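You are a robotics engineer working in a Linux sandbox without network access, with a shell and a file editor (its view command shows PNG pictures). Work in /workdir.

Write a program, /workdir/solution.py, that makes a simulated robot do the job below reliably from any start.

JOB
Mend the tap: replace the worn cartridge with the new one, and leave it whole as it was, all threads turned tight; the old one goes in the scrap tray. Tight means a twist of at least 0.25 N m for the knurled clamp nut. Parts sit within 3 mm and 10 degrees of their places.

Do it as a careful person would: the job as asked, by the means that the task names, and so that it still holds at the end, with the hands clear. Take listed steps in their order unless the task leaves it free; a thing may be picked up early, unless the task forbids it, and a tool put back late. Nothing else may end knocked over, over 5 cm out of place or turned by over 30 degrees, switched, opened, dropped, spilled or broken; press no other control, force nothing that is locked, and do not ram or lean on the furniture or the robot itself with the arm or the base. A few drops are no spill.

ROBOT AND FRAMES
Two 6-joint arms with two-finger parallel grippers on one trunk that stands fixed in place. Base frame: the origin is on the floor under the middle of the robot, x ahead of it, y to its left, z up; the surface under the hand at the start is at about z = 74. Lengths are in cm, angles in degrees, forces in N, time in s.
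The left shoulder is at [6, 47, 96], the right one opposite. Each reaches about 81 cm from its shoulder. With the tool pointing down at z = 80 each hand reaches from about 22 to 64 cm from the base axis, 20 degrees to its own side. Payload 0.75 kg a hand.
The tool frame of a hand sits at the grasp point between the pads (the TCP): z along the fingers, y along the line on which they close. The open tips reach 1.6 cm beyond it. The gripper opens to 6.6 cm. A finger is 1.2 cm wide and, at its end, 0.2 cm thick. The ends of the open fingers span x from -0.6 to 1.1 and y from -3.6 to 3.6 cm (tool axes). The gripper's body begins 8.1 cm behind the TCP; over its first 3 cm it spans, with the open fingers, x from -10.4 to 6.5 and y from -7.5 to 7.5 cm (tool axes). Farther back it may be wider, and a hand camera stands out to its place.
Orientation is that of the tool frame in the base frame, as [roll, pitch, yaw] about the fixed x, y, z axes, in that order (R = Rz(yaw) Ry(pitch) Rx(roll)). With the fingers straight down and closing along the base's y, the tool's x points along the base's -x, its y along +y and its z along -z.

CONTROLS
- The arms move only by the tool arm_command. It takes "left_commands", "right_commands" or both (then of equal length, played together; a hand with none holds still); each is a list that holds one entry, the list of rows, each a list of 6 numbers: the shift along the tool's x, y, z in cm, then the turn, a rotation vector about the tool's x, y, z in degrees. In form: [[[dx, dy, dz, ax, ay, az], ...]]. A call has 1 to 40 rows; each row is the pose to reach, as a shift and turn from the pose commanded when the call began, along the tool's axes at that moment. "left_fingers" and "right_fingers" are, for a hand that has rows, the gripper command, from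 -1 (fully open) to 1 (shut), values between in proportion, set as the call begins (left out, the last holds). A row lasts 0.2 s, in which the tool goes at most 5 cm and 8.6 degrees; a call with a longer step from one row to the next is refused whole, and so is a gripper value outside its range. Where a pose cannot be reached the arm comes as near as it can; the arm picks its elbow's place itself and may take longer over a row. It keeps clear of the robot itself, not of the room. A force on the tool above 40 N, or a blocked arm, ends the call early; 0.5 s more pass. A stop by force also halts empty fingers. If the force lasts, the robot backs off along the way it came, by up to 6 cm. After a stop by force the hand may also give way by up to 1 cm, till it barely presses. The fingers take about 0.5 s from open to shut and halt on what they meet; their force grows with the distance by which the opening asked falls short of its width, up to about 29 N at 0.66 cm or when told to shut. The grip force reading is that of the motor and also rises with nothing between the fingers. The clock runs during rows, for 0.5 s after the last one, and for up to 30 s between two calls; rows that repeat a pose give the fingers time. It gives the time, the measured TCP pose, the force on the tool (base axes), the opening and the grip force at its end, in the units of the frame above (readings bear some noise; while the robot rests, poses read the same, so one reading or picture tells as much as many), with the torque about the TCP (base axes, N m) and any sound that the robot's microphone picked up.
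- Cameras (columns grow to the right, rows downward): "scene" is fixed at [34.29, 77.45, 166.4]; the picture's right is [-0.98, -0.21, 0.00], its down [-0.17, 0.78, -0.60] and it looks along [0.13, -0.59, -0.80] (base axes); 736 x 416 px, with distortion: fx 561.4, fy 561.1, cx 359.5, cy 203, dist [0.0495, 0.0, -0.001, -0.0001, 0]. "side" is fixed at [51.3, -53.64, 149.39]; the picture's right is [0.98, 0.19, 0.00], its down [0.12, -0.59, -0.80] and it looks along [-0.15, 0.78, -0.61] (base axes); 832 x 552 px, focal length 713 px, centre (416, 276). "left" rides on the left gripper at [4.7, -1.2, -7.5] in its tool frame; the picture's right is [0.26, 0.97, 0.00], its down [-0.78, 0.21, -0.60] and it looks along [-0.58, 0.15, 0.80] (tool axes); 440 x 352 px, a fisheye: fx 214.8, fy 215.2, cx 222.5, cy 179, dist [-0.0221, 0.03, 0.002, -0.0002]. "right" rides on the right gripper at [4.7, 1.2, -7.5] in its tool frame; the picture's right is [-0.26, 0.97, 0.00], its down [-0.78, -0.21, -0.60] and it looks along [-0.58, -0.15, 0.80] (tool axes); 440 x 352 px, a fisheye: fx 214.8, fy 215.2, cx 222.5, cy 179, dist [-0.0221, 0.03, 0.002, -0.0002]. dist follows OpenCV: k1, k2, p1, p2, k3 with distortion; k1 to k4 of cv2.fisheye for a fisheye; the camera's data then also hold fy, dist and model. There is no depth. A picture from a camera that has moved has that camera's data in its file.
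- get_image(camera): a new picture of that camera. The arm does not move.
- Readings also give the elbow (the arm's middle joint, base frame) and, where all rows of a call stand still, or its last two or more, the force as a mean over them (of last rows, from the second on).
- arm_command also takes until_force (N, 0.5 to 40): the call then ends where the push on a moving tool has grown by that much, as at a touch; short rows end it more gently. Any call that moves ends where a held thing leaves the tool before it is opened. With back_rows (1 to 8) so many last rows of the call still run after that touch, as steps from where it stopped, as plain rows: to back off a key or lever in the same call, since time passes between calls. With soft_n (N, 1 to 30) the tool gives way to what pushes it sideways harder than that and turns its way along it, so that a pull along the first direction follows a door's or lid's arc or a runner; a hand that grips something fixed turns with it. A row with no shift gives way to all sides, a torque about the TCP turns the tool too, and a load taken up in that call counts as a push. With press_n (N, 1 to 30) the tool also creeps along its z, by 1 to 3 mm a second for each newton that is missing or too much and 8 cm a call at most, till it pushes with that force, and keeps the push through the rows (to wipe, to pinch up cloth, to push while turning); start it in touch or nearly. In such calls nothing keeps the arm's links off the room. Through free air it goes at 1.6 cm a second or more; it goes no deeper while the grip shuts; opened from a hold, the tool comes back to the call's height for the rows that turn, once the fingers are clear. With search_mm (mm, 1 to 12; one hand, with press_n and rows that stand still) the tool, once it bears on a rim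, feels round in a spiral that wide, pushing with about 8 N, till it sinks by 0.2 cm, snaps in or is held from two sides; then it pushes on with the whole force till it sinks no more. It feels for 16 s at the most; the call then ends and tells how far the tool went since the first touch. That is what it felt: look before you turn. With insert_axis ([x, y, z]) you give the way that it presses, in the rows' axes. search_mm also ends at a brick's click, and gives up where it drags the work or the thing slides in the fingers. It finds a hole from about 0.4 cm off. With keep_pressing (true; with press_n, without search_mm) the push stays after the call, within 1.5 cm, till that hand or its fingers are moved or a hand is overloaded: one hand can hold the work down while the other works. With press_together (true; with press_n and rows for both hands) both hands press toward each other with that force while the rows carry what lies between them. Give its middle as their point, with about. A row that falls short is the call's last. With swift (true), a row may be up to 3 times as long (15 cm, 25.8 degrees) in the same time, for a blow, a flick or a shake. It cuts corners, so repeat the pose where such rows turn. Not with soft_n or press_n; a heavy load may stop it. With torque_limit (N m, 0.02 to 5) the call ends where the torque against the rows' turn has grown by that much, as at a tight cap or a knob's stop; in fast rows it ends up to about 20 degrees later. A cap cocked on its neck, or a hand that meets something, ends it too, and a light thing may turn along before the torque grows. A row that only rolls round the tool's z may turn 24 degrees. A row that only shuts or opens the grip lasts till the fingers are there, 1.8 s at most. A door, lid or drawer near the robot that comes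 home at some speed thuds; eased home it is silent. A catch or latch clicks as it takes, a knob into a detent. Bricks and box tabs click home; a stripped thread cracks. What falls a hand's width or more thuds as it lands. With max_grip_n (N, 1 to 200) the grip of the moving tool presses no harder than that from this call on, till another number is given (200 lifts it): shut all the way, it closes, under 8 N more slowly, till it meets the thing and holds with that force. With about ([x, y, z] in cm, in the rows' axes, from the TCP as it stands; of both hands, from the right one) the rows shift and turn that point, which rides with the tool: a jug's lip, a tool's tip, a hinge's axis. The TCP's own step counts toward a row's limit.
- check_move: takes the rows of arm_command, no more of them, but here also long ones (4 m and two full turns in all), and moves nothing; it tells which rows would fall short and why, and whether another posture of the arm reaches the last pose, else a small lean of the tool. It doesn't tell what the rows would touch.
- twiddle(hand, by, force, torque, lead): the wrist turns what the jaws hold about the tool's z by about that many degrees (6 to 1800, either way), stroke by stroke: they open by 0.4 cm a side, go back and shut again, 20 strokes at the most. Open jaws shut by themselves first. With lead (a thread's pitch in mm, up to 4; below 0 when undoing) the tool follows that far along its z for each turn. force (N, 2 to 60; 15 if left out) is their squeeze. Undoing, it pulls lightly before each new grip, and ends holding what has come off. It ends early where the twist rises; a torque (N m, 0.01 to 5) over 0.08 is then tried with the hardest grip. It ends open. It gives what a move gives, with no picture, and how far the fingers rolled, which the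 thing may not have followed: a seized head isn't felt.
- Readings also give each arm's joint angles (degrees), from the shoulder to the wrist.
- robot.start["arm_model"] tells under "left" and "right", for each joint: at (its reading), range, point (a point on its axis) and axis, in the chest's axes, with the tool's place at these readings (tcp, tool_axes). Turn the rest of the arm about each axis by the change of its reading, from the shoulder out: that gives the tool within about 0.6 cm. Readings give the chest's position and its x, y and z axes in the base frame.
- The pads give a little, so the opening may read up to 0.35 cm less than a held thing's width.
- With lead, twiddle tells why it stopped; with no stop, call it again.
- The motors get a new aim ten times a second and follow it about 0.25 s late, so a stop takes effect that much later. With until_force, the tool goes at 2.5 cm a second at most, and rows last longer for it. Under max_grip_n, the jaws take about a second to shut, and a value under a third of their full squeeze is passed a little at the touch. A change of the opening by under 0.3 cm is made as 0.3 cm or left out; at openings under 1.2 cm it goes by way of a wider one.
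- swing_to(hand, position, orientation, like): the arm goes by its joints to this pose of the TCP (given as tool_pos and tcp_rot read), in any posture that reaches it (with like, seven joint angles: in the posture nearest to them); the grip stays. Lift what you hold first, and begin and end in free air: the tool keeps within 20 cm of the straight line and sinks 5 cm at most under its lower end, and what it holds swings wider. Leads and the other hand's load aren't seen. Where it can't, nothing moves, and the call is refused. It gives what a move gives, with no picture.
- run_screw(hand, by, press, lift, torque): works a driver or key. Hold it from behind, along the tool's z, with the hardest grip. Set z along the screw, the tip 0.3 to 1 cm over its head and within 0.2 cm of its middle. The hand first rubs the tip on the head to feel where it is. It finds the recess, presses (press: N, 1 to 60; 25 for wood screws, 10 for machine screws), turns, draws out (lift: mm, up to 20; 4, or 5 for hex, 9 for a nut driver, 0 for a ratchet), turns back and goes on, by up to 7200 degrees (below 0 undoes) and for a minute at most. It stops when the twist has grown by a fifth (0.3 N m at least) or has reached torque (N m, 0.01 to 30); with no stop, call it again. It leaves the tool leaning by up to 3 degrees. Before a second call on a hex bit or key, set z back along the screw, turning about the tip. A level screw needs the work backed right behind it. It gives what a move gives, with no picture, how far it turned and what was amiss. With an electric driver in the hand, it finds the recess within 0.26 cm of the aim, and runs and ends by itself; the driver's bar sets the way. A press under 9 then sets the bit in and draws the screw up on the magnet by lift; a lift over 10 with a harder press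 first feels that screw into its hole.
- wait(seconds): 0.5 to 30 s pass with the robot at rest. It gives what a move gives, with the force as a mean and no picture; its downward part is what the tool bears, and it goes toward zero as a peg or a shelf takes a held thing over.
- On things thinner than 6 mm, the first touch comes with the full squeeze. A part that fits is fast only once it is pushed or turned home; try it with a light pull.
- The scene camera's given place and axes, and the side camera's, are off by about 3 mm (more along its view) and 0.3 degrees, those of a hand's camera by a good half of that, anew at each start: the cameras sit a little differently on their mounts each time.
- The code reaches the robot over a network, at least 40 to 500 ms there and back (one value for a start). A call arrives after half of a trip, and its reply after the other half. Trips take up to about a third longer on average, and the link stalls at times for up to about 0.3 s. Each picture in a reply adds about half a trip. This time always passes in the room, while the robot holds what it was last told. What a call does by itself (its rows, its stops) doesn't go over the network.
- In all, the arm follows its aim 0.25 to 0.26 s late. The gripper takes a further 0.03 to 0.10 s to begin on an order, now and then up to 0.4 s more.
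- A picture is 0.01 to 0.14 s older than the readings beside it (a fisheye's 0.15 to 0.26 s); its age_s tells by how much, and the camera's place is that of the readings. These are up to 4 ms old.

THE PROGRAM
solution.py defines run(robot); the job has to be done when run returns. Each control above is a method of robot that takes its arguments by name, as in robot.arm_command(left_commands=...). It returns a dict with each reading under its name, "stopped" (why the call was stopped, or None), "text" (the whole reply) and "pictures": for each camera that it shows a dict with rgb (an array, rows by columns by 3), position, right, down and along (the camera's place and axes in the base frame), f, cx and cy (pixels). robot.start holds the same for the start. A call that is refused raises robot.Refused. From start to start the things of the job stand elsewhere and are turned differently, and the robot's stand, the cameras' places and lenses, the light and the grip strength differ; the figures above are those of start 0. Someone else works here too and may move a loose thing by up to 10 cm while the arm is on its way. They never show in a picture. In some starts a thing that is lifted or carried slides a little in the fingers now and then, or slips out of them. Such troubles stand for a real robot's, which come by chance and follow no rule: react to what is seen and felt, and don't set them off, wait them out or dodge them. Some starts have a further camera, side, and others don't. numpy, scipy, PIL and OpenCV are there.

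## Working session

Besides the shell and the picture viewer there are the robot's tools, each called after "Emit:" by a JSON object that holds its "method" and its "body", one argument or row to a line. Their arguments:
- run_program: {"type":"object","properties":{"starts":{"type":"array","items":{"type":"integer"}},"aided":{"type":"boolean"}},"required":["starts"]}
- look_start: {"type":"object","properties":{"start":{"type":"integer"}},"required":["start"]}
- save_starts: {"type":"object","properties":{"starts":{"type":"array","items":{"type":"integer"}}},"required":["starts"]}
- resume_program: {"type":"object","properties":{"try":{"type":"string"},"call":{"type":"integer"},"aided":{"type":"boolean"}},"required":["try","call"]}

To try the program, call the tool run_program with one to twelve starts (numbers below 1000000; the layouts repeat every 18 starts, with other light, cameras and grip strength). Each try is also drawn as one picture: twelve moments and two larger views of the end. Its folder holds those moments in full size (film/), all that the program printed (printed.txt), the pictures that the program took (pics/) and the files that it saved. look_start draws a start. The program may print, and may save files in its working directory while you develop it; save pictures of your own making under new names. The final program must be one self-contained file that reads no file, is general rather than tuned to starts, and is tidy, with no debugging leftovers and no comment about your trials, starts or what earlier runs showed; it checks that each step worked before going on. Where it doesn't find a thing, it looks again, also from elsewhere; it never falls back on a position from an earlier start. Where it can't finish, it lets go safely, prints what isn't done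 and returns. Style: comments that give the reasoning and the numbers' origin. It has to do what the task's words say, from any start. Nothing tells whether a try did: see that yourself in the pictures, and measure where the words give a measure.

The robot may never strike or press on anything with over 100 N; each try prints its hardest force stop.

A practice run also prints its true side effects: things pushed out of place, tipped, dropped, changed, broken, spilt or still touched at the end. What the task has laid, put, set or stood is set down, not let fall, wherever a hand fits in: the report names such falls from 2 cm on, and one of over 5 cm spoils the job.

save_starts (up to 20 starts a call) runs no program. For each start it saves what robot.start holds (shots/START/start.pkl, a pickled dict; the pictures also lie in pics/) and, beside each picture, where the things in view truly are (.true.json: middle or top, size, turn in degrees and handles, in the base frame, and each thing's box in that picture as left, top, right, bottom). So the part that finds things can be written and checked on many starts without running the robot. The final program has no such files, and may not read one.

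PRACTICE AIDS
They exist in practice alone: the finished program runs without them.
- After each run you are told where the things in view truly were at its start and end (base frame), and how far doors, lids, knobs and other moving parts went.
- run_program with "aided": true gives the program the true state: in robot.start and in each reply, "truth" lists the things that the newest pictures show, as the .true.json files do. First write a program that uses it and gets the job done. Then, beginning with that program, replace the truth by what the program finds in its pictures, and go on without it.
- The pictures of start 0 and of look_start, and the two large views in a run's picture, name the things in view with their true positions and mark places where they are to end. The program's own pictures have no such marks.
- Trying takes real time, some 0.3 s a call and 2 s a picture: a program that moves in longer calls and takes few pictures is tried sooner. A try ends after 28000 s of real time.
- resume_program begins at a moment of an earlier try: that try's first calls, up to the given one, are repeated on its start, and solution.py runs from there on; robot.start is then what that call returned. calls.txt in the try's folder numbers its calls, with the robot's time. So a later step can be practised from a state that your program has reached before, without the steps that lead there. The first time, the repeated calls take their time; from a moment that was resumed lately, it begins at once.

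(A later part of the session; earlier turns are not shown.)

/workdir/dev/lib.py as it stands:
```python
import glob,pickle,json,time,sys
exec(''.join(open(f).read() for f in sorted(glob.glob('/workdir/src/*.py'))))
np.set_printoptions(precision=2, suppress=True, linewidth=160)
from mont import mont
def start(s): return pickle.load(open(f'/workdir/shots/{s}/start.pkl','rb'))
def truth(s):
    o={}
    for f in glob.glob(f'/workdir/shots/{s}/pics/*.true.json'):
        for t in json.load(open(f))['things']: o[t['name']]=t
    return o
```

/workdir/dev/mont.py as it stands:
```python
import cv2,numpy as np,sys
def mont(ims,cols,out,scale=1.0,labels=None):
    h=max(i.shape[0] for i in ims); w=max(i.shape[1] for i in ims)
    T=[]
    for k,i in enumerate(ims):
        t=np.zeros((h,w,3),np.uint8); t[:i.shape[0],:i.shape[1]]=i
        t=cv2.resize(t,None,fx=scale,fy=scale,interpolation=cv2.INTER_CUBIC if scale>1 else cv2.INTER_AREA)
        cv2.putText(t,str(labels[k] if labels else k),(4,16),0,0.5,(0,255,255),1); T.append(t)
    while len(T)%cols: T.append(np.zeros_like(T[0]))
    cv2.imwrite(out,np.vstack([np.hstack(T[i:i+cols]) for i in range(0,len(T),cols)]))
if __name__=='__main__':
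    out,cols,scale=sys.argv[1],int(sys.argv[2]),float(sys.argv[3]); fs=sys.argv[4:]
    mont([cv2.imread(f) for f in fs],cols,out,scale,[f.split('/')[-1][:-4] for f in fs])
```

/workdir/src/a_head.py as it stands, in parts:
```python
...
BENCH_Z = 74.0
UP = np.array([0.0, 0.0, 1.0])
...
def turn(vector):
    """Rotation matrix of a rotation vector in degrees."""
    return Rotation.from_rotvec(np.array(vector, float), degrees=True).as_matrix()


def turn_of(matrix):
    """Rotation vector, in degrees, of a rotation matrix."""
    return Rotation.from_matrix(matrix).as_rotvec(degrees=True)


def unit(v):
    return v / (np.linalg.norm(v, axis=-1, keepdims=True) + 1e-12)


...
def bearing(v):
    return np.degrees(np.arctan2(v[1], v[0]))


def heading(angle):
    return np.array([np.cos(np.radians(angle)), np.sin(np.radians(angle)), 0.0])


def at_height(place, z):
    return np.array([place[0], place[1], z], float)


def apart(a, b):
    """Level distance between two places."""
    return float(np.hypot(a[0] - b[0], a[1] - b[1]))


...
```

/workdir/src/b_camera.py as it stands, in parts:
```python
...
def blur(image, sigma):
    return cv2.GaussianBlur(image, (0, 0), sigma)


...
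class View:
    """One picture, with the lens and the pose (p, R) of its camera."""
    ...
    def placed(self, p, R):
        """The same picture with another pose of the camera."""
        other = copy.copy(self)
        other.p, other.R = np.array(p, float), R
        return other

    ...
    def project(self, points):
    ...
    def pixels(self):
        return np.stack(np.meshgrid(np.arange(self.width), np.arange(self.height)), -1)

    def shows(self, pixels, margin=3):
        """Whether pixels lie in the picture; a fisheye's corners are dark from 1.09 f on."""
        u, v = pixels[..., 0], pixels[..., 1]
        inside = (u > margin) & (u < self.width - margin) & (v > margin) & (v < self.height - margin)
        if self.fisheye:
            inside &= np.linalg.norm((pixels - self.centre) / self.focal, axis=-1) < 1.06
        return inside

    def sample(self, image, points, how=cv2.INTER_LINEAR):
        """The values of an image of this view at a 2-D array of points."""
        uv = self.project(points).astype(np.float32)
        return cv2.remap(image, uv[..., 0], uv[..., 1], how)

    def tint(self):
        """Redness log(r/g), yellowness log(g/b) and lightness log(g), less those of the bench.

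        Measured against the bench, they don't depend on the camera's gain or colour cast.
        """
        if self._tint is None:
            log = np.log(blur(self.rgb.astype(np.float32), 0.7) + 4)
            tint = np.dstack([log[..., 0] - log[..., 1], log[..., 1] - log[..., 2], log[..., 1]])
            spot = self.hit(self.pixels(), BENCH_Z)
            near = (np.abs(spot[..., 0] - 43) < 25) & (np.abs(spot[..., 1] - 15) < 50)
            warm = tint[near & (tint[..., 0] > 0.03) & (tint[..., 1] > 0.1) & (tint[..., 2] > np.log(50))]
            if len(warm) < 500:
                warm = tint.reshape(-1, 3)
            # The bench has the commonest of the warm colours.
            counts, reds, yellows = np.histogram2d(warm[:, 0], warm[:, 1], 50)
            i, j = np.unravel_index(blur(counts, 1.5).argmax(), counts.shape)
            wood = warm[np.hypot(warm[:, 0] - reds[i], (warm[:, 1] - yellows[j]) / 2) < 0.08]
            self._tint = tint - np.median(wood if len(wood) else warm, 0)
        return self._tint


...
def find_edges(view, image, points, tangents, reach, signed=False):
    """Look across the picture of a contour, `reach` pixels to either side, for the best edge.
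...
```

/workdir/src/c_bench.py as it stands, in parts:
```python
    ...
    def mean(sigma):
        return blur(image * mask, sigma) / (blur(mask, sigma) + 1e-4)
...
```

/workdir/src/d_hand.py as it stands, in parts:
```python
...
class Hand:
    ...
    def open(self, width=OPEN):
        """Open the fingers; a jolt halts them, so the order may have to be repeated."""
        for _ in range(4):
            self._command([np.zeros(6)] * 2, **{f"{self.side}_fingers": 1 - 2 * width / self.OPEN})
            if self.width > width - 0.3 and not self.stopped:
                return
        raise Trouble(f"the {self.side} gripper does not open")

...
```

```bash
cd /workdir/dev
python3 - <<'E'
import pickle,glob,cv2,numpy as np
from mont import mont
ims=[];lab=[]
L=pickle.load(open(glob.glob('../runs/018*')[0]+'/log.pkl','rb'))
print([(i,l['tag']) for i,l in enumerate(L)])
idx=[i for i,l in enumerate(L) if l['tag'].split(' ')[-1] in('hover','over','above','done','tight')]
for i in idx:
    ims.append(np.ascontiguousarray(L[i]['pic']['rgb'][0:260,90:370,::-1])); lab.append(f"{i} {L[i]['tag']}")
mont(ims,5,'/workdir/v/a.png',1.3,lab)
E
python3 - <<'E'
import sys; sys.path.insert(0,'/workdir/dev')
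from lib import *
for s in range(18):
    T=truth(s); c=np.array(T['new cartridge']['centre']); t=np.array(T['scrap tray']['centre']); tap=np.array(T['chrome shroud']['centre'])
    L,Rr=np.array([6,47]),np.array([6,-47])
    print(s,'tap',tap[:2],'new',c[:2],'L %.0f R %.0f'%(apart(c,L),apart(c,Rr)),'yaw',T['new cartridge']['yaw'],'| tray',t[:2],T['scrap tray']['yaw'],'L %.0f R %.0f'%(apart(t,L),apart(t,Rr)),'gap %.0f'%apart(c,t),'tapgap %.0f %.0f'%(apart(c,tap),apart(t,tap)), 'side' in start(s)['pictures'])
E
```

```text
[(0, ''), (1, 'over'), (2, 'searched'), (3, 'rolled'), (4, 'rolled'), (5, 'rolled'), (6, 'rolled'), (7, 'pressed'), (8, 'pressed'), (9, 'pressed'), (10, 'done'), (11, 'ring hover'), (12, 'ring over'), (13, 'ring above'), (14, 'ring in'), (15, 'ring on'), (16, 'ring done'), (17, 'nut hover'), (18, 'nut over'), (19, 'nut above'), (20, 'nut in'), (21, 'nut free'), (22, 'stroke'), (23, 'stroke'), (24, 'stroke'), (25, 'stroke'), (26, 'stroke'), (27, 'tight'), (28, 'shroud hover'), (29, 'shroud over'), (30, 'shroud above'), (31, 'shroud in'), (32, 'shroud done'), (33, 'lever hover'), (34, 'lever over'), (35, 'lever above'), (36, 'lever in'), (37, 'lever done')]
0 tap [49. 25.] new [35.6 -4.1] L 59 R 52 yaw 40.0 | tray [37.2 12.4] -74.0 L 47 R 67 gap 17 tapgap 32 17 True
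1 tap [54. 20.] new [45.5  9.1] L 55 R 69 yaw -112.0 | tray [46.9 -8.2] -70.0 L 69 R 56 gap 17 tapgap 14 29 True
2 tap [49. 25.] new [37.   0.7] L 56 R 57 yaw 47.0 | tray [47.9 -2.5] 76.0 L 65 R 61 gap 11 tapgap 27 28 True
3 tap [49. 20.] new [60.7  5.8] L 68 R 76 yaw 14.0 | tray [41.4 -5.4] -24.0 L 63 R 55 gap 22 tapgap 18 27 True
4 tap [49. 15.] new [39.7 -3.1] L 60 R 55 yaw 104.0 | tray [52.  -6.2] 140.0 L 70 R 61 gap 13 tapgap 20 21 True
5 tap [49. 15.] new [58.1 -3.1] L 72 R 68 yaw 28.0 | tray [ 52.5 -20.4] -103.0 L 82 R 54 gap 18 tapgap 20 36 True
6 tap [49. 25.] new [54.3  4.8] L 64 R 71 yaw -84.0 | tray [45.3 -6.5] -152.0 L 66 R 56 gap 14 tapgap 21 32 True
7 tap [49. 15.] new [47.9 -4.9] L 67 R 59 yaw -100.0 | tray [ 51.  -17.6] -101.0 L 79 R 54 gap 13 tapgap 20 33 TrueTraceback (most recent call last):
  File "<stdin>", line 4, in <module>
KeyError: 'scrap tray'
```

View /workdir/v/a.png

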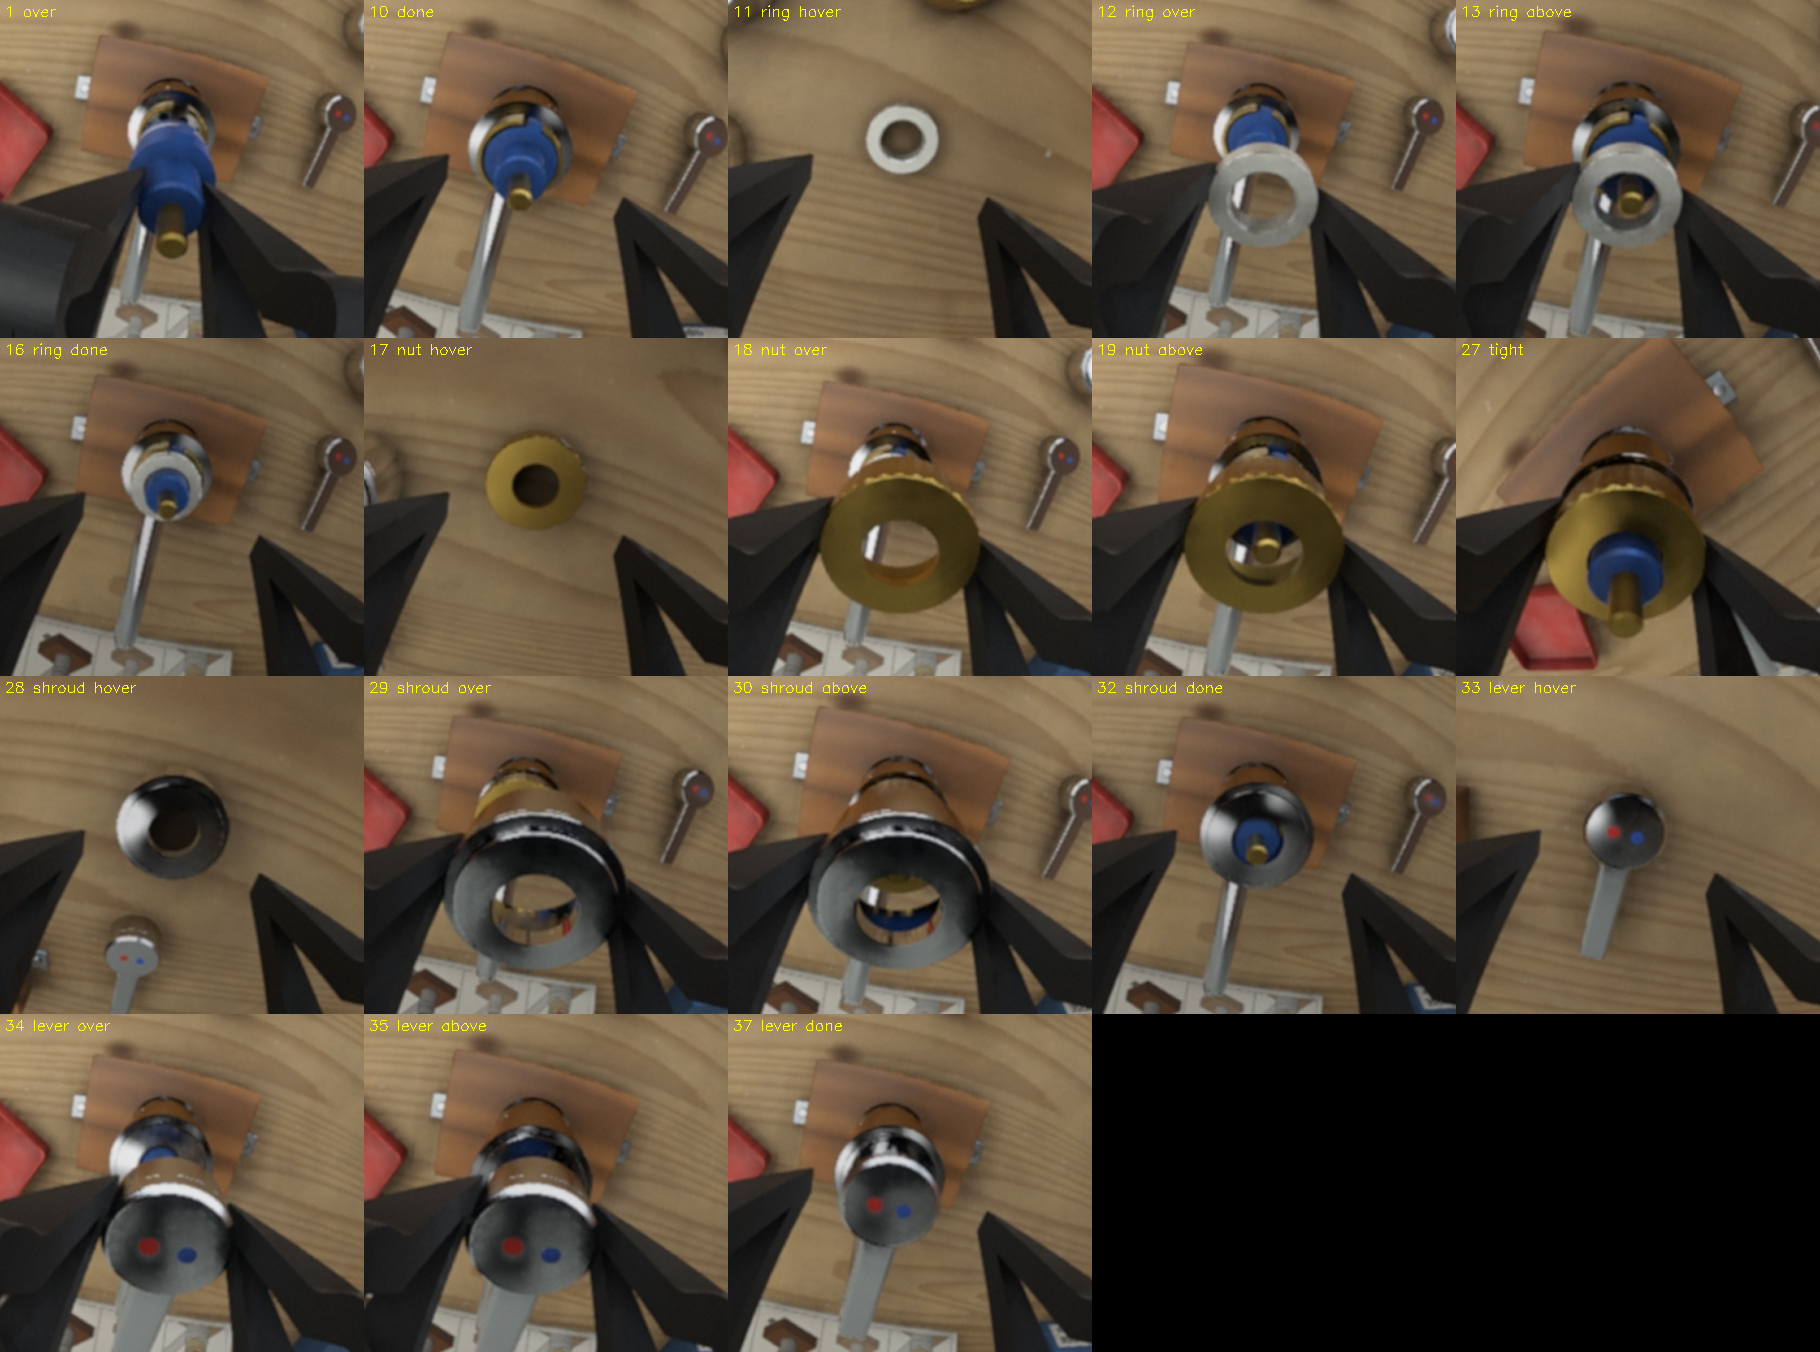

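```bash
cd /workdir/dev; python3 - <<'E'
from lib import *
for s in range(18):
    T=truth(s); c=np.array(T['new cartridge']['centre']) if 'new cartridge' in T else np.zeros(3); tt=T.get('scrap tray') or T.get('mixer scrap') or dict(centre=[0,0,0],yaw=0); t=np.array(tt.get('centre',tt.get('top'))); tap=np.array(T['chrome shroud']['centre'])
    L,Rr=np.array([6,47]),np.array([6,-47])
    print(s,'tap',tap[:2],'new',c[:2],'L %.0f R %.0f'%(apart(c,L),apart(c,Rr)),'| tray',t[:2],tt['yaw'],'L %.0f R %.0f'%(apart(t,L),apart(t,Rr)),'gap %.0f'%apart(c,t),'tapgap %.0f %.0f'%(apart(c,tap),apart(t,tap)), 'side' in start(s)['pictures'])
E
python3 - <<'E'
import pickle,glob,numpy as np
np.set_printoptions(precision=2,suppress=True)
for r in ('009','011'):
    C,W=pickle.load(open(glob.glob('/workdir/runs/'+r+'*')[0]+'/calls.pkl','rb'))
    print(r,len(C))
E
grep -h "rolled n\|nut.*centre\|T knurled" /workdir/runs/011*/printed.txt | cut -c1-170 | head -12; cat kin.py | head -60
```

```text
0 tap [49. 25.] new [35.6 -4.1] L 59 R 52 | tray [37.2 12.4] -74.0 L 47 R 67 gap 17 tapgap 32 17 True
1 tap [54. 20.] new [45.5  9.1] L 55 R 69 | tray [46.9 -8.2] -70.0 L 69 R 56 gap 17 tapgap 14 29 True
2 tap [49. 25.] new [37.   0.7] L 56 R 57 | tray [47.9 -2.5] 76.0 L 65 R 61 gap 11 tapgap 27 28 True
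3 tap [49. 20.] new [60.7  5.8] L 68 R 76 | tray [41.4 -5.4] -24.0 L 63 R 55 gap 22 tapgap 18 27 True
4 tap [49. 15.] new [39.7 -3.1] L 60 R 55 | tray [52.  -6.2] 140.0 L 70 R 61 gap 13 tapgap 20 21 True
5 tap [49. 15.] new [58.1 -3.1] L 72 R 68 | tray [ 52.5 -20.4] -103.0 L 82 R 54 gap 18 tapgap 20 36 True
6 tap [49. 25.] new [54.3  4.8] L 64 R 71 | tray [45.3 -6.5] -152.0 L 66 R 56 gap 14 tapgap 21 32 True
7 tap [49. 15.] new [47.9 -4.9] L 67 R 59 | tray [ 51.  -17.6] -101.0 L 79 R 54 gap 13 tapgap 20 33 True
8 tap [49. 15.] new [35.1 -2.9] L 58 R 53 | tray [63.5 -9.2] -120.0 L 80 R 69 gap 29 tapgap 23 28 True
9 tap [49. 15.] new [ 46.9 -19.4] L 78 R 49 | tray [49.6 -5.9] 120.0 L 69 R 60 gap 14 tapgap 34 21 True
10 tap [49. 15.] new [55.1 -5.8] L 72 R 64 | tray [ 54.4 -19. ] -94.0 L 82 R 56 gap 13 tapgap 22 34 True
11 tap [49. 25.] new [58.3 11.7] L 63 R 79 | tray [47.  -2.1] -79.0 L 64 R 61 gap 18 tapgap 16 27 True
12 tap [49. 25.] new [35.8 -1. ] L 56 R 55 | tray [53.5  7.1] -39.0 L 62 R 72 gap 19 tapgap 29 18 True
13 tap [49. 25.] new [41.4  0. ] L 59 R 59 | tray [54.1  2. ] -145.0 L 66 R 69 gap 13 tapgap 26 24 True
14 tap [49. 20.] new [42.   5.2] L 55 R 63 | tray [56.3  1.4] -34.0 L 68 R 70 gap 15 tapgap 16 20 True
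15 tap [54. 25.] new [40.1  6. ] L 53 R 63 | tray [52.1  4. ] 174.0 L 63 R 69 gap 12 tapgap 24 21 True
16 tap [49. 15.] new [37.7  3.1] L 54 R 59 | tray [54.5 -9.6] -91.0 L 75 R 61 gap 21 tapgap 16 25 True
17 tap [49. 15.] new [34.9 -3.4] L 58 R 52 | tray [53.8 -3.5] -82.0 L 70 R 65 gap 19 tapgap 23 19 True
look 21 nut rolled n 130 0.94 [ 0.21 -0.37  0.05] [-1.66 -0.02 -1.66]
rolled n 141 p [49.27 19.8  87.86] lead [ 0.01 -0.02 -0.02] F [-1.   1.3  4.1] M [-0.16  0.27 -0.03] w 4.93 j6 162 
rolled n 145 p [49.33 19.71 87.93] lead [-0.05  0.06  0.04] F [ 3.  -2.2  1.7] M [-0.14  0.4  -0.05] w 4.87 j6 162 
rolled n 149 p [49.34 19.72 87.98] lead [-0.06  0.05  0.12] F [-0.4 -0.7 -0.4] M [-0.2   0.3  -0.06] w 4.84 j6 162 
rolled n 153 p [49.34 19.73 88.01] lead [-0.06  0.03  0.22] F [ 1.4 -0.5  0.8] M [-0.15  0.21 -0.12] w 4.84 j6 162 
rolled n 157 p [49.29 19.76 88.17] lead [-0.   -0.    0.19] F [ 0.   0.  -0.7] M [-0.05  0.    0.03] w 4.87 j6 162 
     T knurled clamp nut [49.0, 20.0, 87.4] 64.0 0 [86.1, 88.7]
     T knurled clamp nut [48.8, 20.0, 92.5] 64.0 3 [91.1, 94.0]
     T knurled clamp nut [31.3, 48.1, 75.3] 64.0 0 [74.0, 76.6]
     T knurled clamp nut [31.3, 48.1, 75.3] 64.0 0 [74.0, 76.6]
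from cam import *
def fk(m,q):
    R=np.eye(3); t=np.zeros(3); ax=[]; pt=[]
    for j in range(7):
        a=np.array(m['axis'][j]); p=np.array(m['point'][j])+[0,0,96]
        if not a.any(): continue
        ax.append(R@a); pt.append(R@p+t)
        Q=rv(a*(q[j]-m['at'][j])); t=t+R@(p-Q@p); R=R@Q
    p=R@(np.array(m['tcp'])+[0,0,96])+t
    J=np.array([np.r_[np.cross(a,p-o)*np.pi/180,a] for a,o in zip(ax,pt)]).T
    return p,R@np.array(m['tool_axes']).T,JTraceback (most recent call last):
  File "<stdin>", line 4, in <module>
FileNotFoundError: [Errno 2] No such file or directory: '/workdir/runs/009_start4/calls.pkl'
```

```bash
cd /workdir/dev; python3 - <<'E'
import pickle,glob,cv2,numpy as np
from mont import mont
ims=[];lab=[]
for r in ('009','011'):
    L=pickle.load(open(glob.glob('../runs/'+r+'*')[0]+'/log.pkl','rb'))
    print(r,[(i,l['tag']) for i,l in enumerate(L)][-22:], L[-1].keys())
    for i,l in enumerate(L):
        if l['tag'] in('seat','worn over','worn left','worn up'):
            ims.append(np.ascontiguousarray(l['pic']['rgb'][0:200,130:330,::-1])); lab.append(f"{r} {i} {l['tag']}")
mont(ims,5,'/workdir/v/a.png',1.9,lab)
E
```

```text
009 [(22, 'nut near'), (23, 'nut rolled'), (24, 'nut pre'), (25, 'stroke'), (26, 'stroke'), (27, 'stroke'), (28, 'stroke'), (29, 'stroke'), (30, 'nut grip'), (31, 'nut up'), (32, 'nut hover'), (33, 'nut set'), (34, 'nut free'), (35, 'nut left'), (36, 'ring over'), (37, 'ring near'), (38, 'ring grip'), (39, 'ring up'), (40, 'ring hover'), (41, 'ring set'), (42, 'ring free'), (43, 'ring left')] dict_keys(['tag', 'n', 'side', 'pic', 'truth', 'cp', 'cR', 'p', 'R', 'width', 'score', 'mount', 'mount_R'])
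011 [(24, 'nut hover'), (25, 'nut free'), (26, 'nut left'), (27, 'ring over'), (28, 'ring near'), (29, 'ring grip'), (30, 'ring up'), (31, 'ring hover'), (32, 'ring free'), (33, 'ring left'), (34, 'worn over'), (35, 'worn near'), (36, 'worn grip'), (37, 'worn up'), (38, 'worn hover'), (39, 'worn free'), (40, 'worn left'), (41, 'seat'), (42, 'seat'), (43, 'seat'), (44, 'seat'), (45, 'new')] dict_keys(['tag', 'n', 'side', 'pic', 'truth', 'cp', 'cR', 'p', 'R', 'width', 'score', 'mount', 'mount_R'])
```

View /workdir/v/a.png

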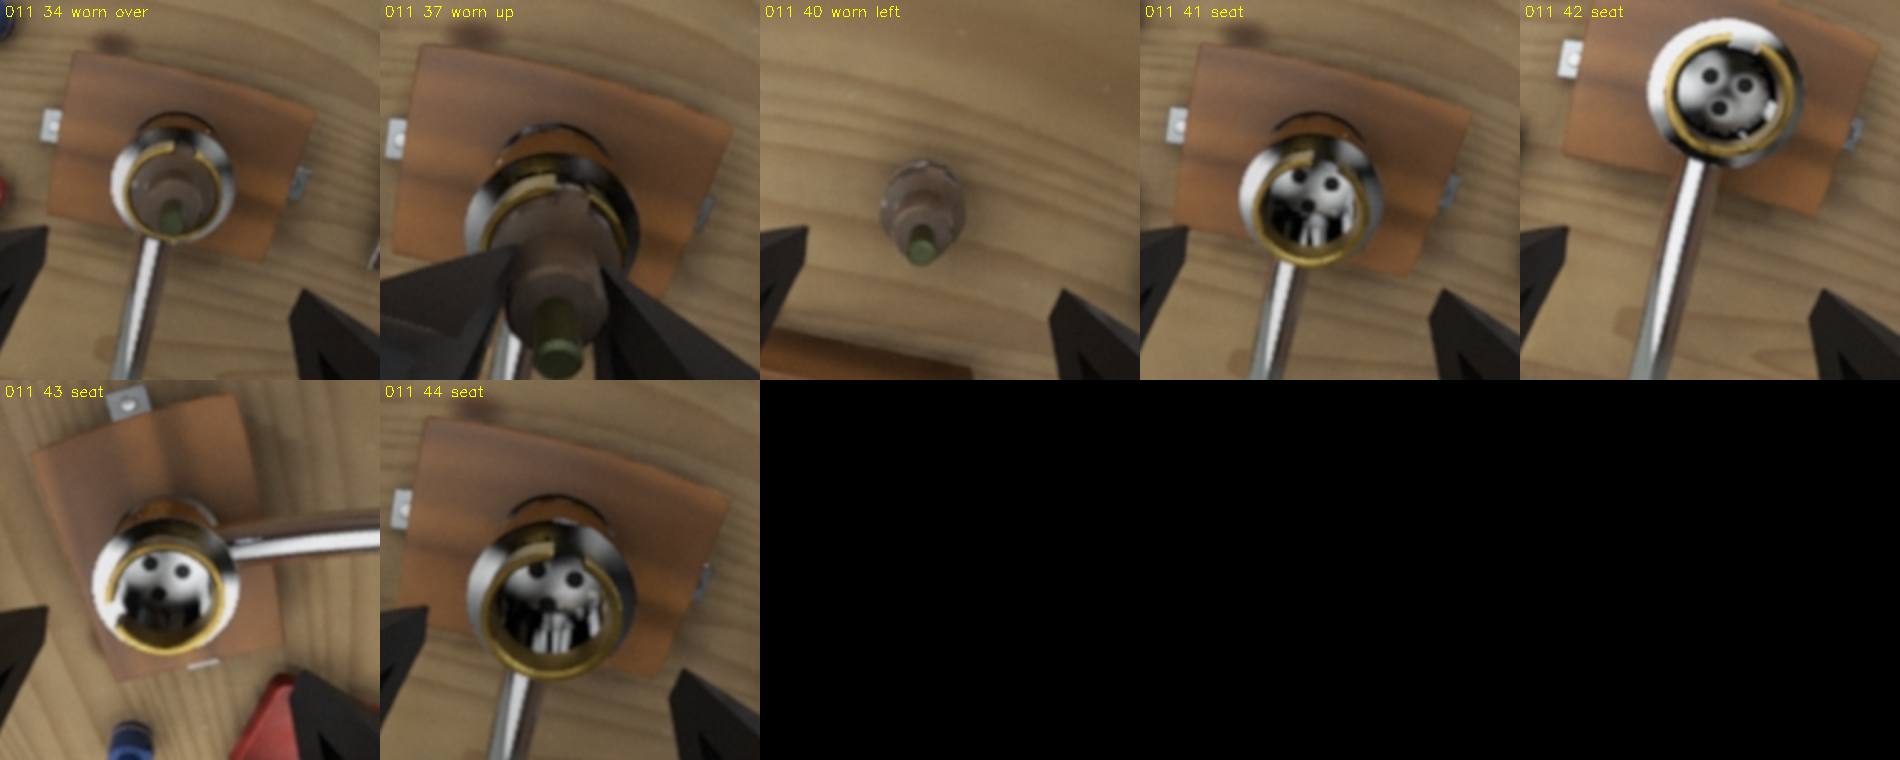

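```bash
cd /workdir; cat > src/f_part.py <<'E'


# ---------------------------------------------------------------------------------------------
# The round parts
# ---------------------------------------------------------------------------------------------

class Part:
    """A round part of the tap.  Its pose is that of its foot, with z along its axis.

    drums: its solid as (radius, bottom, top); rims: the circles (radius, height) that show as
    edges; matt: whether its sides show too (those of polished parts mirror the wood).
    """

    def __init__(self, name, drums, rims, seat, grip, matt=False):
        self.name, self.drums, self.rims, self.matt = name, drums, rims, matt
        self.seat_z = BENCH_Z + seat        # the height of its foot in the whole tap
        self.grip = grip                    # the height of the tool point over its foot
        self.foot, self.R = None, np.eye(3)

    def outline(self, eye, spacing):
        """Points and tangents of the contours that show from `eye`, all in the part's axes."""
        points, tangents = [], []
        for radius, z in self.rims:
            angles = np.linspace(0, 2 * np.pi, int(2 * np.pi * radius / spacing) + 4, endpoint=False)
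            points += [[radius * np.cos(a), radius * np.sin(a), z] for a in angles]
            tangents += [[-np.sin(a), np.cos(a), 0] for a in angles]
        for radius, bottom, top in self.drums:
            if self.matt and apart(eye, (0, 0)) > 2 * radius:
                aside = np.degrees(np.arccos(radius / apart(eye, (0, 0))))
                heights = np.arange(bottom + spacing, top - spacing, 2 * spacing)
                points += [at_height(radius * heading(bearing(eye) + side), z)
                           for side in (-aside, aside) for z in heights]
                tangents += [UP] * 2 * len(heights)
        points = np.array(points)
        toward_eye = points[:, None] + unit(eye - points)[:, None] * np.arange(0.1, 8, 0.1)[:, None]
        r, z = np.hypot(toward_eye[..., 0], toward_eye[..., 1]), toward_eye[..., 2]
        hidden = np.any([(r < radius - 0.02) & (z > bottom) & (z < top)
                         for radius, bottom, top in self.drums], axis=(0, 2))
        return points[~hidden], np.array(tangents)[~hidden]

    def _guesses(self, view, foot, R, slack):
        """The few feet, within the slack, at which the most edges run along the contours."""
        image = view.shades()
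        dv, du = np.gradient(blur(image, 1.2), axis=(0, 1))
        tensor = np.dstack([(du * du).sum(2), (du * dv).sum(2), (dv * dv).sum(2)])
        # Faint edges count almost as much as strong ones.
        tensor = blur(tensor / (tensor[..., :1] + tensor[..., 2:] + 0.03 ** 2), 1.0)
        tensor *= view.shows(view.pixels())[..., None]
        step = 2.5 * np.linalg.norm(foot + self.grip * R[:, 2] - view.p) / view.focal[0]
        shifts = np.stack(np.meshgrid(*[np.arange(-int(s / step), int(s / step) + 1) * step
                                        for s in slack]), -1).reshape(-1, 3)
        points, tangents = self.outline(R.T @ (view.p - foot), 0.5)
        places = foot + (shifts[:, None] + points) @ R.T
        u, v = np.moveaxis(unit(view.project(places + 0.01 * tangents @ R.T) - view.project(places)), 2, 0)
        uu, uv, vv = np.moveaxis(view.sample(tensor, places), 2, 0)
        scores = ((uu - vv) * (v * v - u * u) - 4 * uv * u * v).mean(1)
        guesses = []
        while len(guesses) < 4 and scores.max() > 0:
            best = shifts[scores.argmax()]
            guesses.append(foot + R @ best)
            scores[np.linalg.norm(shifts - best, axis=1) < 0.5] = 0
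        return guesses

    def _refine(self, view, guess, foot, R, slack):
        """Fit the contours to the edges; gives the share of them that was seen, and the pose."""
        def pose(x):
            return foot + R @ x[:3], R @ turn([x[3], x[4], 0])
        x = np.r_[R.T @ (guess - foot), 0, 0]
        for reach in (4, 3, 2):
            at, rotation = pose(x)
            points, tangents = self.outline(rotation.T @ (view.p - at), 0.25)
            edges, normals, steep = find_edges(
                view, view.shades(), at + points @ rotation.T, tangents @ rotation.T, reach)
            weight = np.clip(steep / 0.03, 0, 1)

            def off(x):
                at, rotation = pose(x)
                return ((view.project(at + points @ rotation.T) - edges) * normals).sum(1)

            def misfit(x):
                # Neighbouring edges err alike, so each counts little; far ones hardly at all.
                return np.r_[0.5 * weight * np.arctan(off(x) / 0.7), 2 * x / slack]
            x = least_squares(misfit, x, max_nfev=15).x
        return np.mean(weight * (np.abs(off(x)) < 1)), *pose(x)

    def find(self, view, foot, R, slack):
        """The pose (foot, R) that the picture shows near a given one, and how well (0 to 1).

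        slack: how far it may lie off along its x, y and z, and be tilted about its x and y.
        """
        slack = np.array(slack, float)
        fits = [self._refine(view, guess, foot, R, slack) for guess in self._guesses(view, foot, R, slack[:3])]
        return max(fits, key=lambda fit: fit[0], default=(0.0, foot, R))


def cartridge(name):
    return Part(name, [(1.75, 0, 3.3), (1.05, 3.3, 5.4), (0.42, 5.4, 7.3)],
                [(1.75, 0), (1.75, 3.3), (1.05, 5.4), (0.42, 7.3)], seat=9.3, grip=5.35, matt=True)


def parts():
    return dict(
        ring=Part("pressure ring", [(1.85, 0, 1.0)], [(1.85, 0), (1.85, 1.0), (1.125, 1.0)], seat=12.6, grip=1.85),
        nut=Part("clamp nut", [(2.45, 0, 2.6)], [(2.4, 2.6), (1.15, 2.6)], seat=11.5, grip=2.4),
        shroud=Part("shroud", [(2.75, 0, 3.2), (2.3, 3.2, 3.7)], [(2.75, 3.2), (2.3, 3.7), (1.15, 3.7)], seat=11.1, grip=2.9),
        lever=Part("lever", [(2.1, 0, 2.3), (1.8, 2.3, 2.6)], [(2.1, 2.3), (1.8, 2.6)], seat=14.9, grip=2.2),
        worn=cartridge("worn cartridge"), new=cartridge("new cartridge"))
E
python3 - <<'E'
import re
s=open('/workdir/src/b_camera.py').read()
s=s.replace('''    def tint(self):''','''    def shades(self):
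        """The logs of the three colours: in them an edge is as steep in shade as in light."""
        return np.log(self.rgb.astype(np.float32) + 20)

    def tint(self):''')
open('/workdir/src/b_camera.py','w').write(s)
E
cat > dev/data.py <<'E'
from lib import *
KEY={'ring':'pressure ring','nut':'knurled clamp nut','shroud':'chrome shroud','lever':'tap lever','worn':'worn cartridge','new':'new cartridge'}
def load(r): return pickle.load(open(glob.glob('/workdir/runs/'+r+'*')[0]+'/log.pkl','rb'))
def view(l): return View(l['pic']).placed(l['cp'],l['cR'])
def true_foot(l,k):
    t=[t for t in (l['truth'] or []) if t['name']==KEY[k]]
    if not t: return None,None
    t=t[0]; c=np.array(t['centre'],float); H={'ring':1,'nut':2.6,'shroud':3.7,'lever':2.6}.get(k,7.3)
    if k=='lever': c=c-3.55*heading(t['yaw']+90)
    if k in('new','worn'): c=c-0.15*heading(t['yaw']-90)
    return at_height(c,sum(t['foot_top_z'])/2-H/2),t
def draw(v,part,foot,R,sc=4,half=None,col=(0,255,0)):
    pts,_=part.outline(R.T@(v.p-foot),0.25); uv=v.project(foot+pts@R.T); c=(uv.max(0)+uv.min(0))/2; half=int((uv.max(0)-uv.min(0)).max()/2+8)
    sc=180/half; M=np.array([[sc,0,180-sc*c[0]],[0,sc,180-sc*c[1]]])
    im=cv2.warpAffine(np.ascontiguousarray(v.rgb[...,::-1]),M,(360,360),flags=cv2.INTER_CUBIC)
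    for p in uv: cv2.circle(im,tuple(((p-c)*sc+180).round().astype(int)),1,col,-1)
    return im
E
cat > dev/t10.py <<'E'
from data import *
P=parts(); ims=[];lab=[]
OFF=np.array([.32,-.2,0])
for r,k,idx in (('018','ring',(11,12,16)),('018','nut',(17,18,21)),('018','shroud',(28,29,32)),('018','lever',(33,34,37)),('018','new',(0,1,10)),('011','worn',(34,37,40))):
    L=load(r)
    for i in idx:
        l=L[i]; v=view(l); f,t=true_foot(l,k); t0=time.time()
        q,foot,R=P[k].find(v,f+OFF,np.eye(3),(1,1,.15,2,2))
        print(k,i,l['tag'],'q %.2f'%q,foot-f-OFF,turn_of(R),'%.2fs'%(time.time()-t0))
        ims.append(draw(v,P[k],foot,R)); lab.append(f'{k} {i} {q:.2f}')
mont(ims,6,'/workdir/v/a.png',0.9,lab)
E
cd dev; python3 t10.py
```

```text
ring 11 ring hover q 0.70 [-0.   -0.29  0.05] [ 0.11 -0.4   0.  ] 0.18s
ring 12 ring over q 0.79 [-0.09  0.06  0.  ] [ 0.05 -0.15  0.  ] 0.15s
ring 16 ring done q 0.57 [-0.12  0.02  0.03] [ 0.02 -0.28  0.  ] 0.13s
nut 17 nut hover q 0.79 [ 0.06 -0.3   0.06] [ 0.12 -0.45  0.  ] 0.13s
nut 18 nut over q 0.82 [-0.14  0.01  0.02] [-0.06  0.68  0.  ] 0.17s
nut 21 nut free q 0.88 [-0.11  0.03 -0.02] [-0.08  0.27  0.  ] 0.16s
shroud 28 shroud hover q 0.75 [ 0.16 -0.55  0.16] [ 0.43 -0.89  0.  ] 0.15s
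shroud 29 shroud over q 0.67 [-0.05  0.03  0.09] [0.34 0.01 0.  ] 0.17s
shroud 32 shroud done q 0.79 [-0.    0.02  0.07] [ 0.07 -0.72  0.  ] 0.16s
lever 33 lever hover q 0.49 [ 0.38 -0.19 -0.01] [-0.05  0.07  0.  ] 0.14s
lever 34 lever over q 0.77 [-0.02  0.06  0.07] [ 0.23 -0.13  0.  ] 0.14s
lever 37 lever done q 0.64 [0.03 0.03 0.02] [-0.04 -0.25  0.  ] 0.13s
new 0  q 0.76 [ 0.05  0.04 -0.03] [-0.47  0.82  0.  ] 0.14s
new 1 over q 0.61 [-0.02  0.05 -0.02] [ 0.87 -0.54  0.  ] 0.17s
new 10 done q 0.60 [-0.06  0.    0.01] [-0.35 -0.57  0.  ] 0.15s
worn 34 worn over q 0.68 [-0.12 -0.03 -0.01] [-0.21 -0.43  0.  ] 0.14s
worn 37 worn up q 0.55 [-0.37 -0.05  0.03] [-0.4   0.04  0.  ] 0.15s
worn 40 worn left q 0.72 [ 0.09 -0.21  0.  ] [-0.17 -0.53  0.  ] 0.14s
```

View /workdir/v/a.png

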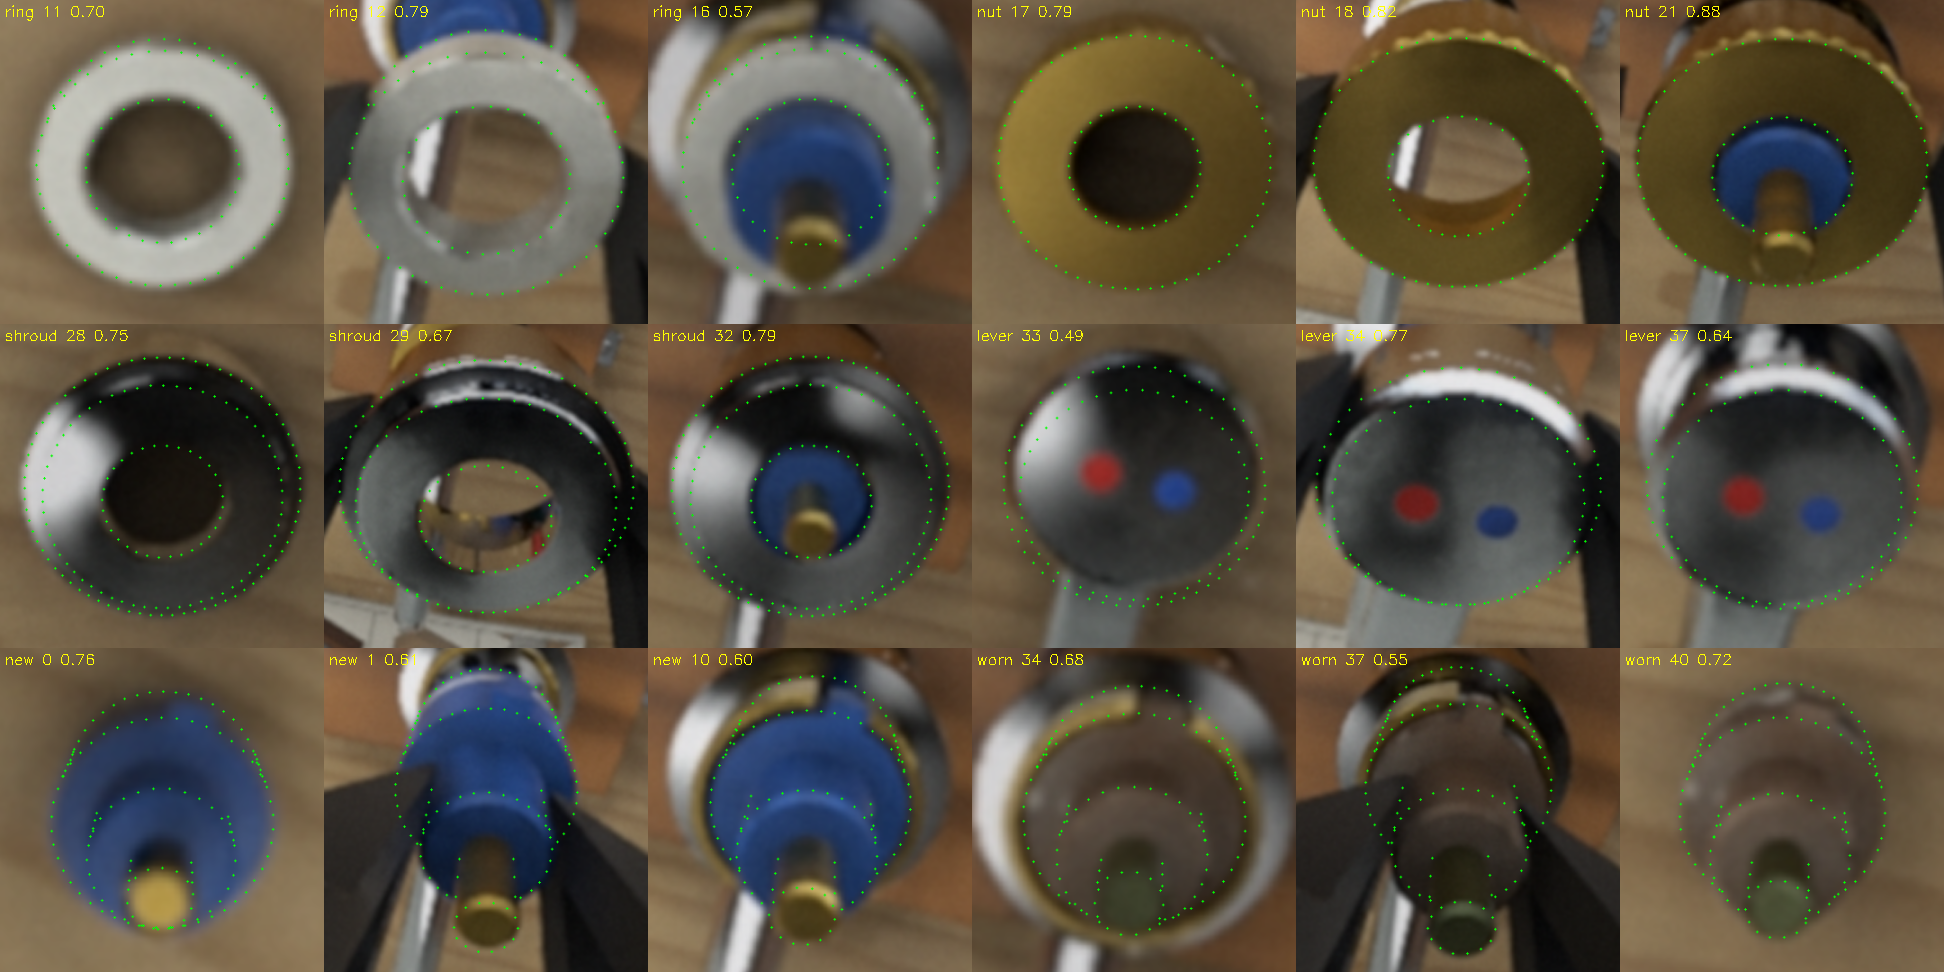

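```bash
cd /workdir; grep -h "^tap\|^dots" runs/009*/printed.txt runs/011*/printed.txt; cat > dev/t11.py <<'E'
from data import *
P=parts()
TAP={'009':np.array([49,15,0]),'011':np.array([49,20,0])}
OFFS={'009':None,'011':np.array([.32,-.2,0])}
import re
t=[l for l in open(glob.glob('../runs/009*')[0]+'/printed.txt') if l.startswith('tap')][0]
OFFS['009']=at_height(np.array(re.findall(r'[-\d.]+',t)[:3],float),0)-TAP['009']; print(OFFS)
LL={r:load(r) for r in('009','011','013','014','016','017','018')}
for k in sys.argv[1:]:
    part=P[k]; obs=[]
    for r,L in LL.items():
        if r=='016': continue
        off=OFFS.get(r,OFFS['011']); tap=TAP.get(r,TAP['011'])
        for i,l in enumerate(L):
            f,t=true_foot(l,k)
            if f is None or apart(f,tap)>1 or apart(l['p'],tap)>2 or t['tilt']>1: continue
            tg=l['tag']
            if not(tg.startswith(k) or (k=='new' and r in('013','014','017','018') and ' ' not in tg and i<11) or (k=='lever' and tg=='' and r in('009','011'))): continue
            obs.append([view(l),f+off,np.zeros(5),f'{r} {i} {tg}'])
    rims=np.array(part.rims,float); print(k,len(obs))
    ang=np.linspace(0,2*np.pi,60,endpoint=False)
    for reach in (5,4,3,2,2):
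        E=[]
        for v,f,x,_ in obs:
            R=turn([x[3],x[4],0]); at=f+x[:3]; eye=R.T@(v.p-at)
            for j,(r,z) in enumerate(rims):
                part.rims=[(r,z)]; m=part.matt; part.matt=False; pts,tg=part.outline(eye,.25); part.matt=m
                if len(pts)==0: continue
                keep=(at+pts@R.T)[:,2]>86.55; pts,tg=pts[keep],tg[keep]
                if len(pts)==0: continue
                e,n,s=find_edges(v,v.rgb.astype(np.float32),at+pts@R.T,tg@R.T,reach)
                E.append((v,f,[id(o[2]) for o in obs].index(id(x)),j,unit(pts*[1,1,0]),e,n,np.clip(s/3,0,1)))
        def res(X,raw=False):
            rr=X[:rims.size].reshape(-1,2); xs=X[rims.size:].reshape(-1,5); o=[]
            for v,f,i,j,d,e,n,w in E:
                x=xs[i]; q=((v.project(f+x[:3]+(d*rr[j,0]+UP*rr[j,1])@turn([x[3],x[4],0]).T)-e)*n).sum(1)
                o.append((j,np.mean(w*(abs(q)<1))) if raw else .5*w*np.arctan(q/.7))
            return o if raw else np.r_[np.concatenate(o),(xs/[.06,.06,.04,.5,.5]).ravel()]
        X=least_squares(res,np.r_[rims.ravel(),np.concatenate([o[2] for o in obs])],max_nfev=6).x
        rims=X[:rims.size].reshape(-1,2)
        for o,x in zip(obs,X[rims.size:].reshape(-1,5)): o[2]=x
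    q=np.array(res(X,True)); print(np.c_[rims,[q[q[:,0]==j,1].mean() for j in range(len(rims))]]); print('mean',np.mean([o[2] for o in obs],0),'sd',np.std([o[2] for o in obs],0))
E
cd dev; (python3 t11.py ring nut worn > /tmp/a.txt 2>&1 &  python3 t11.py shroud lever new > /tmp/b.txt 2>&1; wait); cat /tmp/a.txt /tmp/b.txt
```

```text
dots [48.49 14.19 91.75] [48.5  15.4  91.74] 0.05829285753455456 block [48.38 15.   74.  ]
tap [48.49 14.8  74.  ] -0.38297822417158045
dots [49.32 19.2  91.6 ] [49.32 20.4  91.6 ] 0.08825196640209047 block [49.38 23.12 74.  ]
tap [49.32 19.8  74.  ] -0.07759943691978322
{'009': array([-0.51, -0.2 ,  0.  ]), '011': array([ 0.32, -0.2 ,  0.  ])}
ring 13
Traceback (most recent call last):
  File "/workdir/dev/t11.py", line 27, in <module>
    part.rims=[(r,z)]; m=part.matt; part.matt=False; pts,tg=part.outline(eye,.25); part.matt=m
                                                            ~~~~~~~~~~~~^^^^^^^^^
  File "<string>", line 680, in outline
ValueError: Number of samples, -277647, must be non-negative.
{'009': array([-0.51, -0.2 ,  0.  ]), '011': array([ 0.32, -0.2 ,  0.  ])}
shroud 11
[[2.75 3.3  0.85]
 [2.35 3.69 0.71]
 [1.2  3.74 0.71]]
mean [-0.01  0.05 -0.   -0.06 -0.  ] sd [0.01 0.03 0.02 0.09 0.18]
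lever 21
[[2.1  2.31 0.76]
 [1.9  2.57 0.81]]
mean [-0.02  0.   -0.    0.02  0.02] sd [0.04 0.04 0.03 0.1  0.15]
new 9
[[1.74 0.11 0.71]
 [1.75 3.21 0.7 ]
 [1.09 5.34 0.81]
 [0.45 7.37 0.46]]
mean [-0.    0.01 -0.    0.06  0.02] sd [0.03 0.02 0.01 0.23 0.15]
```

```bash
cd /workdir/dev; sed -i 's|(xs/\[.06,.06,.04,.5,.5\]).ravel()\]|(xs/[.06,.06,.04,.5,.5]).ravel(),(rr-rims).ravel()/.2]|' t11.py;  (python3 t11.py ring nut > /tmp/a.txt 2>&1 &  python3 t11.py worn > /tmp/b.txt 2>&1; wait); cat /tmp/a.txt /tmp/b.txt
```

```text
/workdir/dev/t11.py:42: RuntimeWarning: Mean of empty slice.
  q=np.array(res(X,True)); print(np.c_[rims,[q[q[:,0]==j,1].mean() for j in range(len(rims))]]); print('mean',np.mean([o[2] for o in obs],0),'sd',np.std([o[2] for o in obs],0))
numpy/_core/_methods.py:144: RuntimeWarning: invalid value encountered in scalar divide
  ret = ret.dtype.type(ret / rcount)
{'009': array([-0.51, -0.2 ,  0.  ]), '011': array([ 0.32, -0.2 ,  0.  ])}
ring 13
[[ 1.91 -0.03  0.86]
 [ 1.9   0.85  0.65]
 [ 1.16  0.78   nan]]
mean [-0.01  0.04 -0.   -0.03 -0.01] sd [0.02 0.04 0.01 0.03 0.04]
nut 14
[[2.46 2.49 0.8 ]
 [1.18 2.47  nan]]
mean [-0.01  0.05 -0.   -0.12 -0.02] sd [0.02 0.03 0.01 0.08 0.09]
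/workdir/dev/t11.py:42: RuntimeWarning: Mean of empty slice.
  q=np.array(res(X,True)); print(np.c_[rims,[q[q[:,0]==j,1].mean() for j in range(len(rims))]]); print('mean',np.mean([o[2] for o in obs],0),'sd',np.std([o[2] for o in obs],0))
numpy/_core/_methods.py:144: RuntimeWarning: invalid value encountered in scalar divide
  ret = ret.dtype.type(ret / rcount)
{'009': array([-0.51, -0.2 ,  0.  ]), '011': array([ 0.32, -0.2 ,  0.  ])}
worn 3
[[1.75 0.    nan]
 [1.85 3.37 0.56]
 [1.03 5.37 0.57]
 [0.41 7.08 0.6 ]]
mean [-0.    0.01  0.   -0.02 -0.01] sd [0.03 0.02 0.   0.12 0.17]
```

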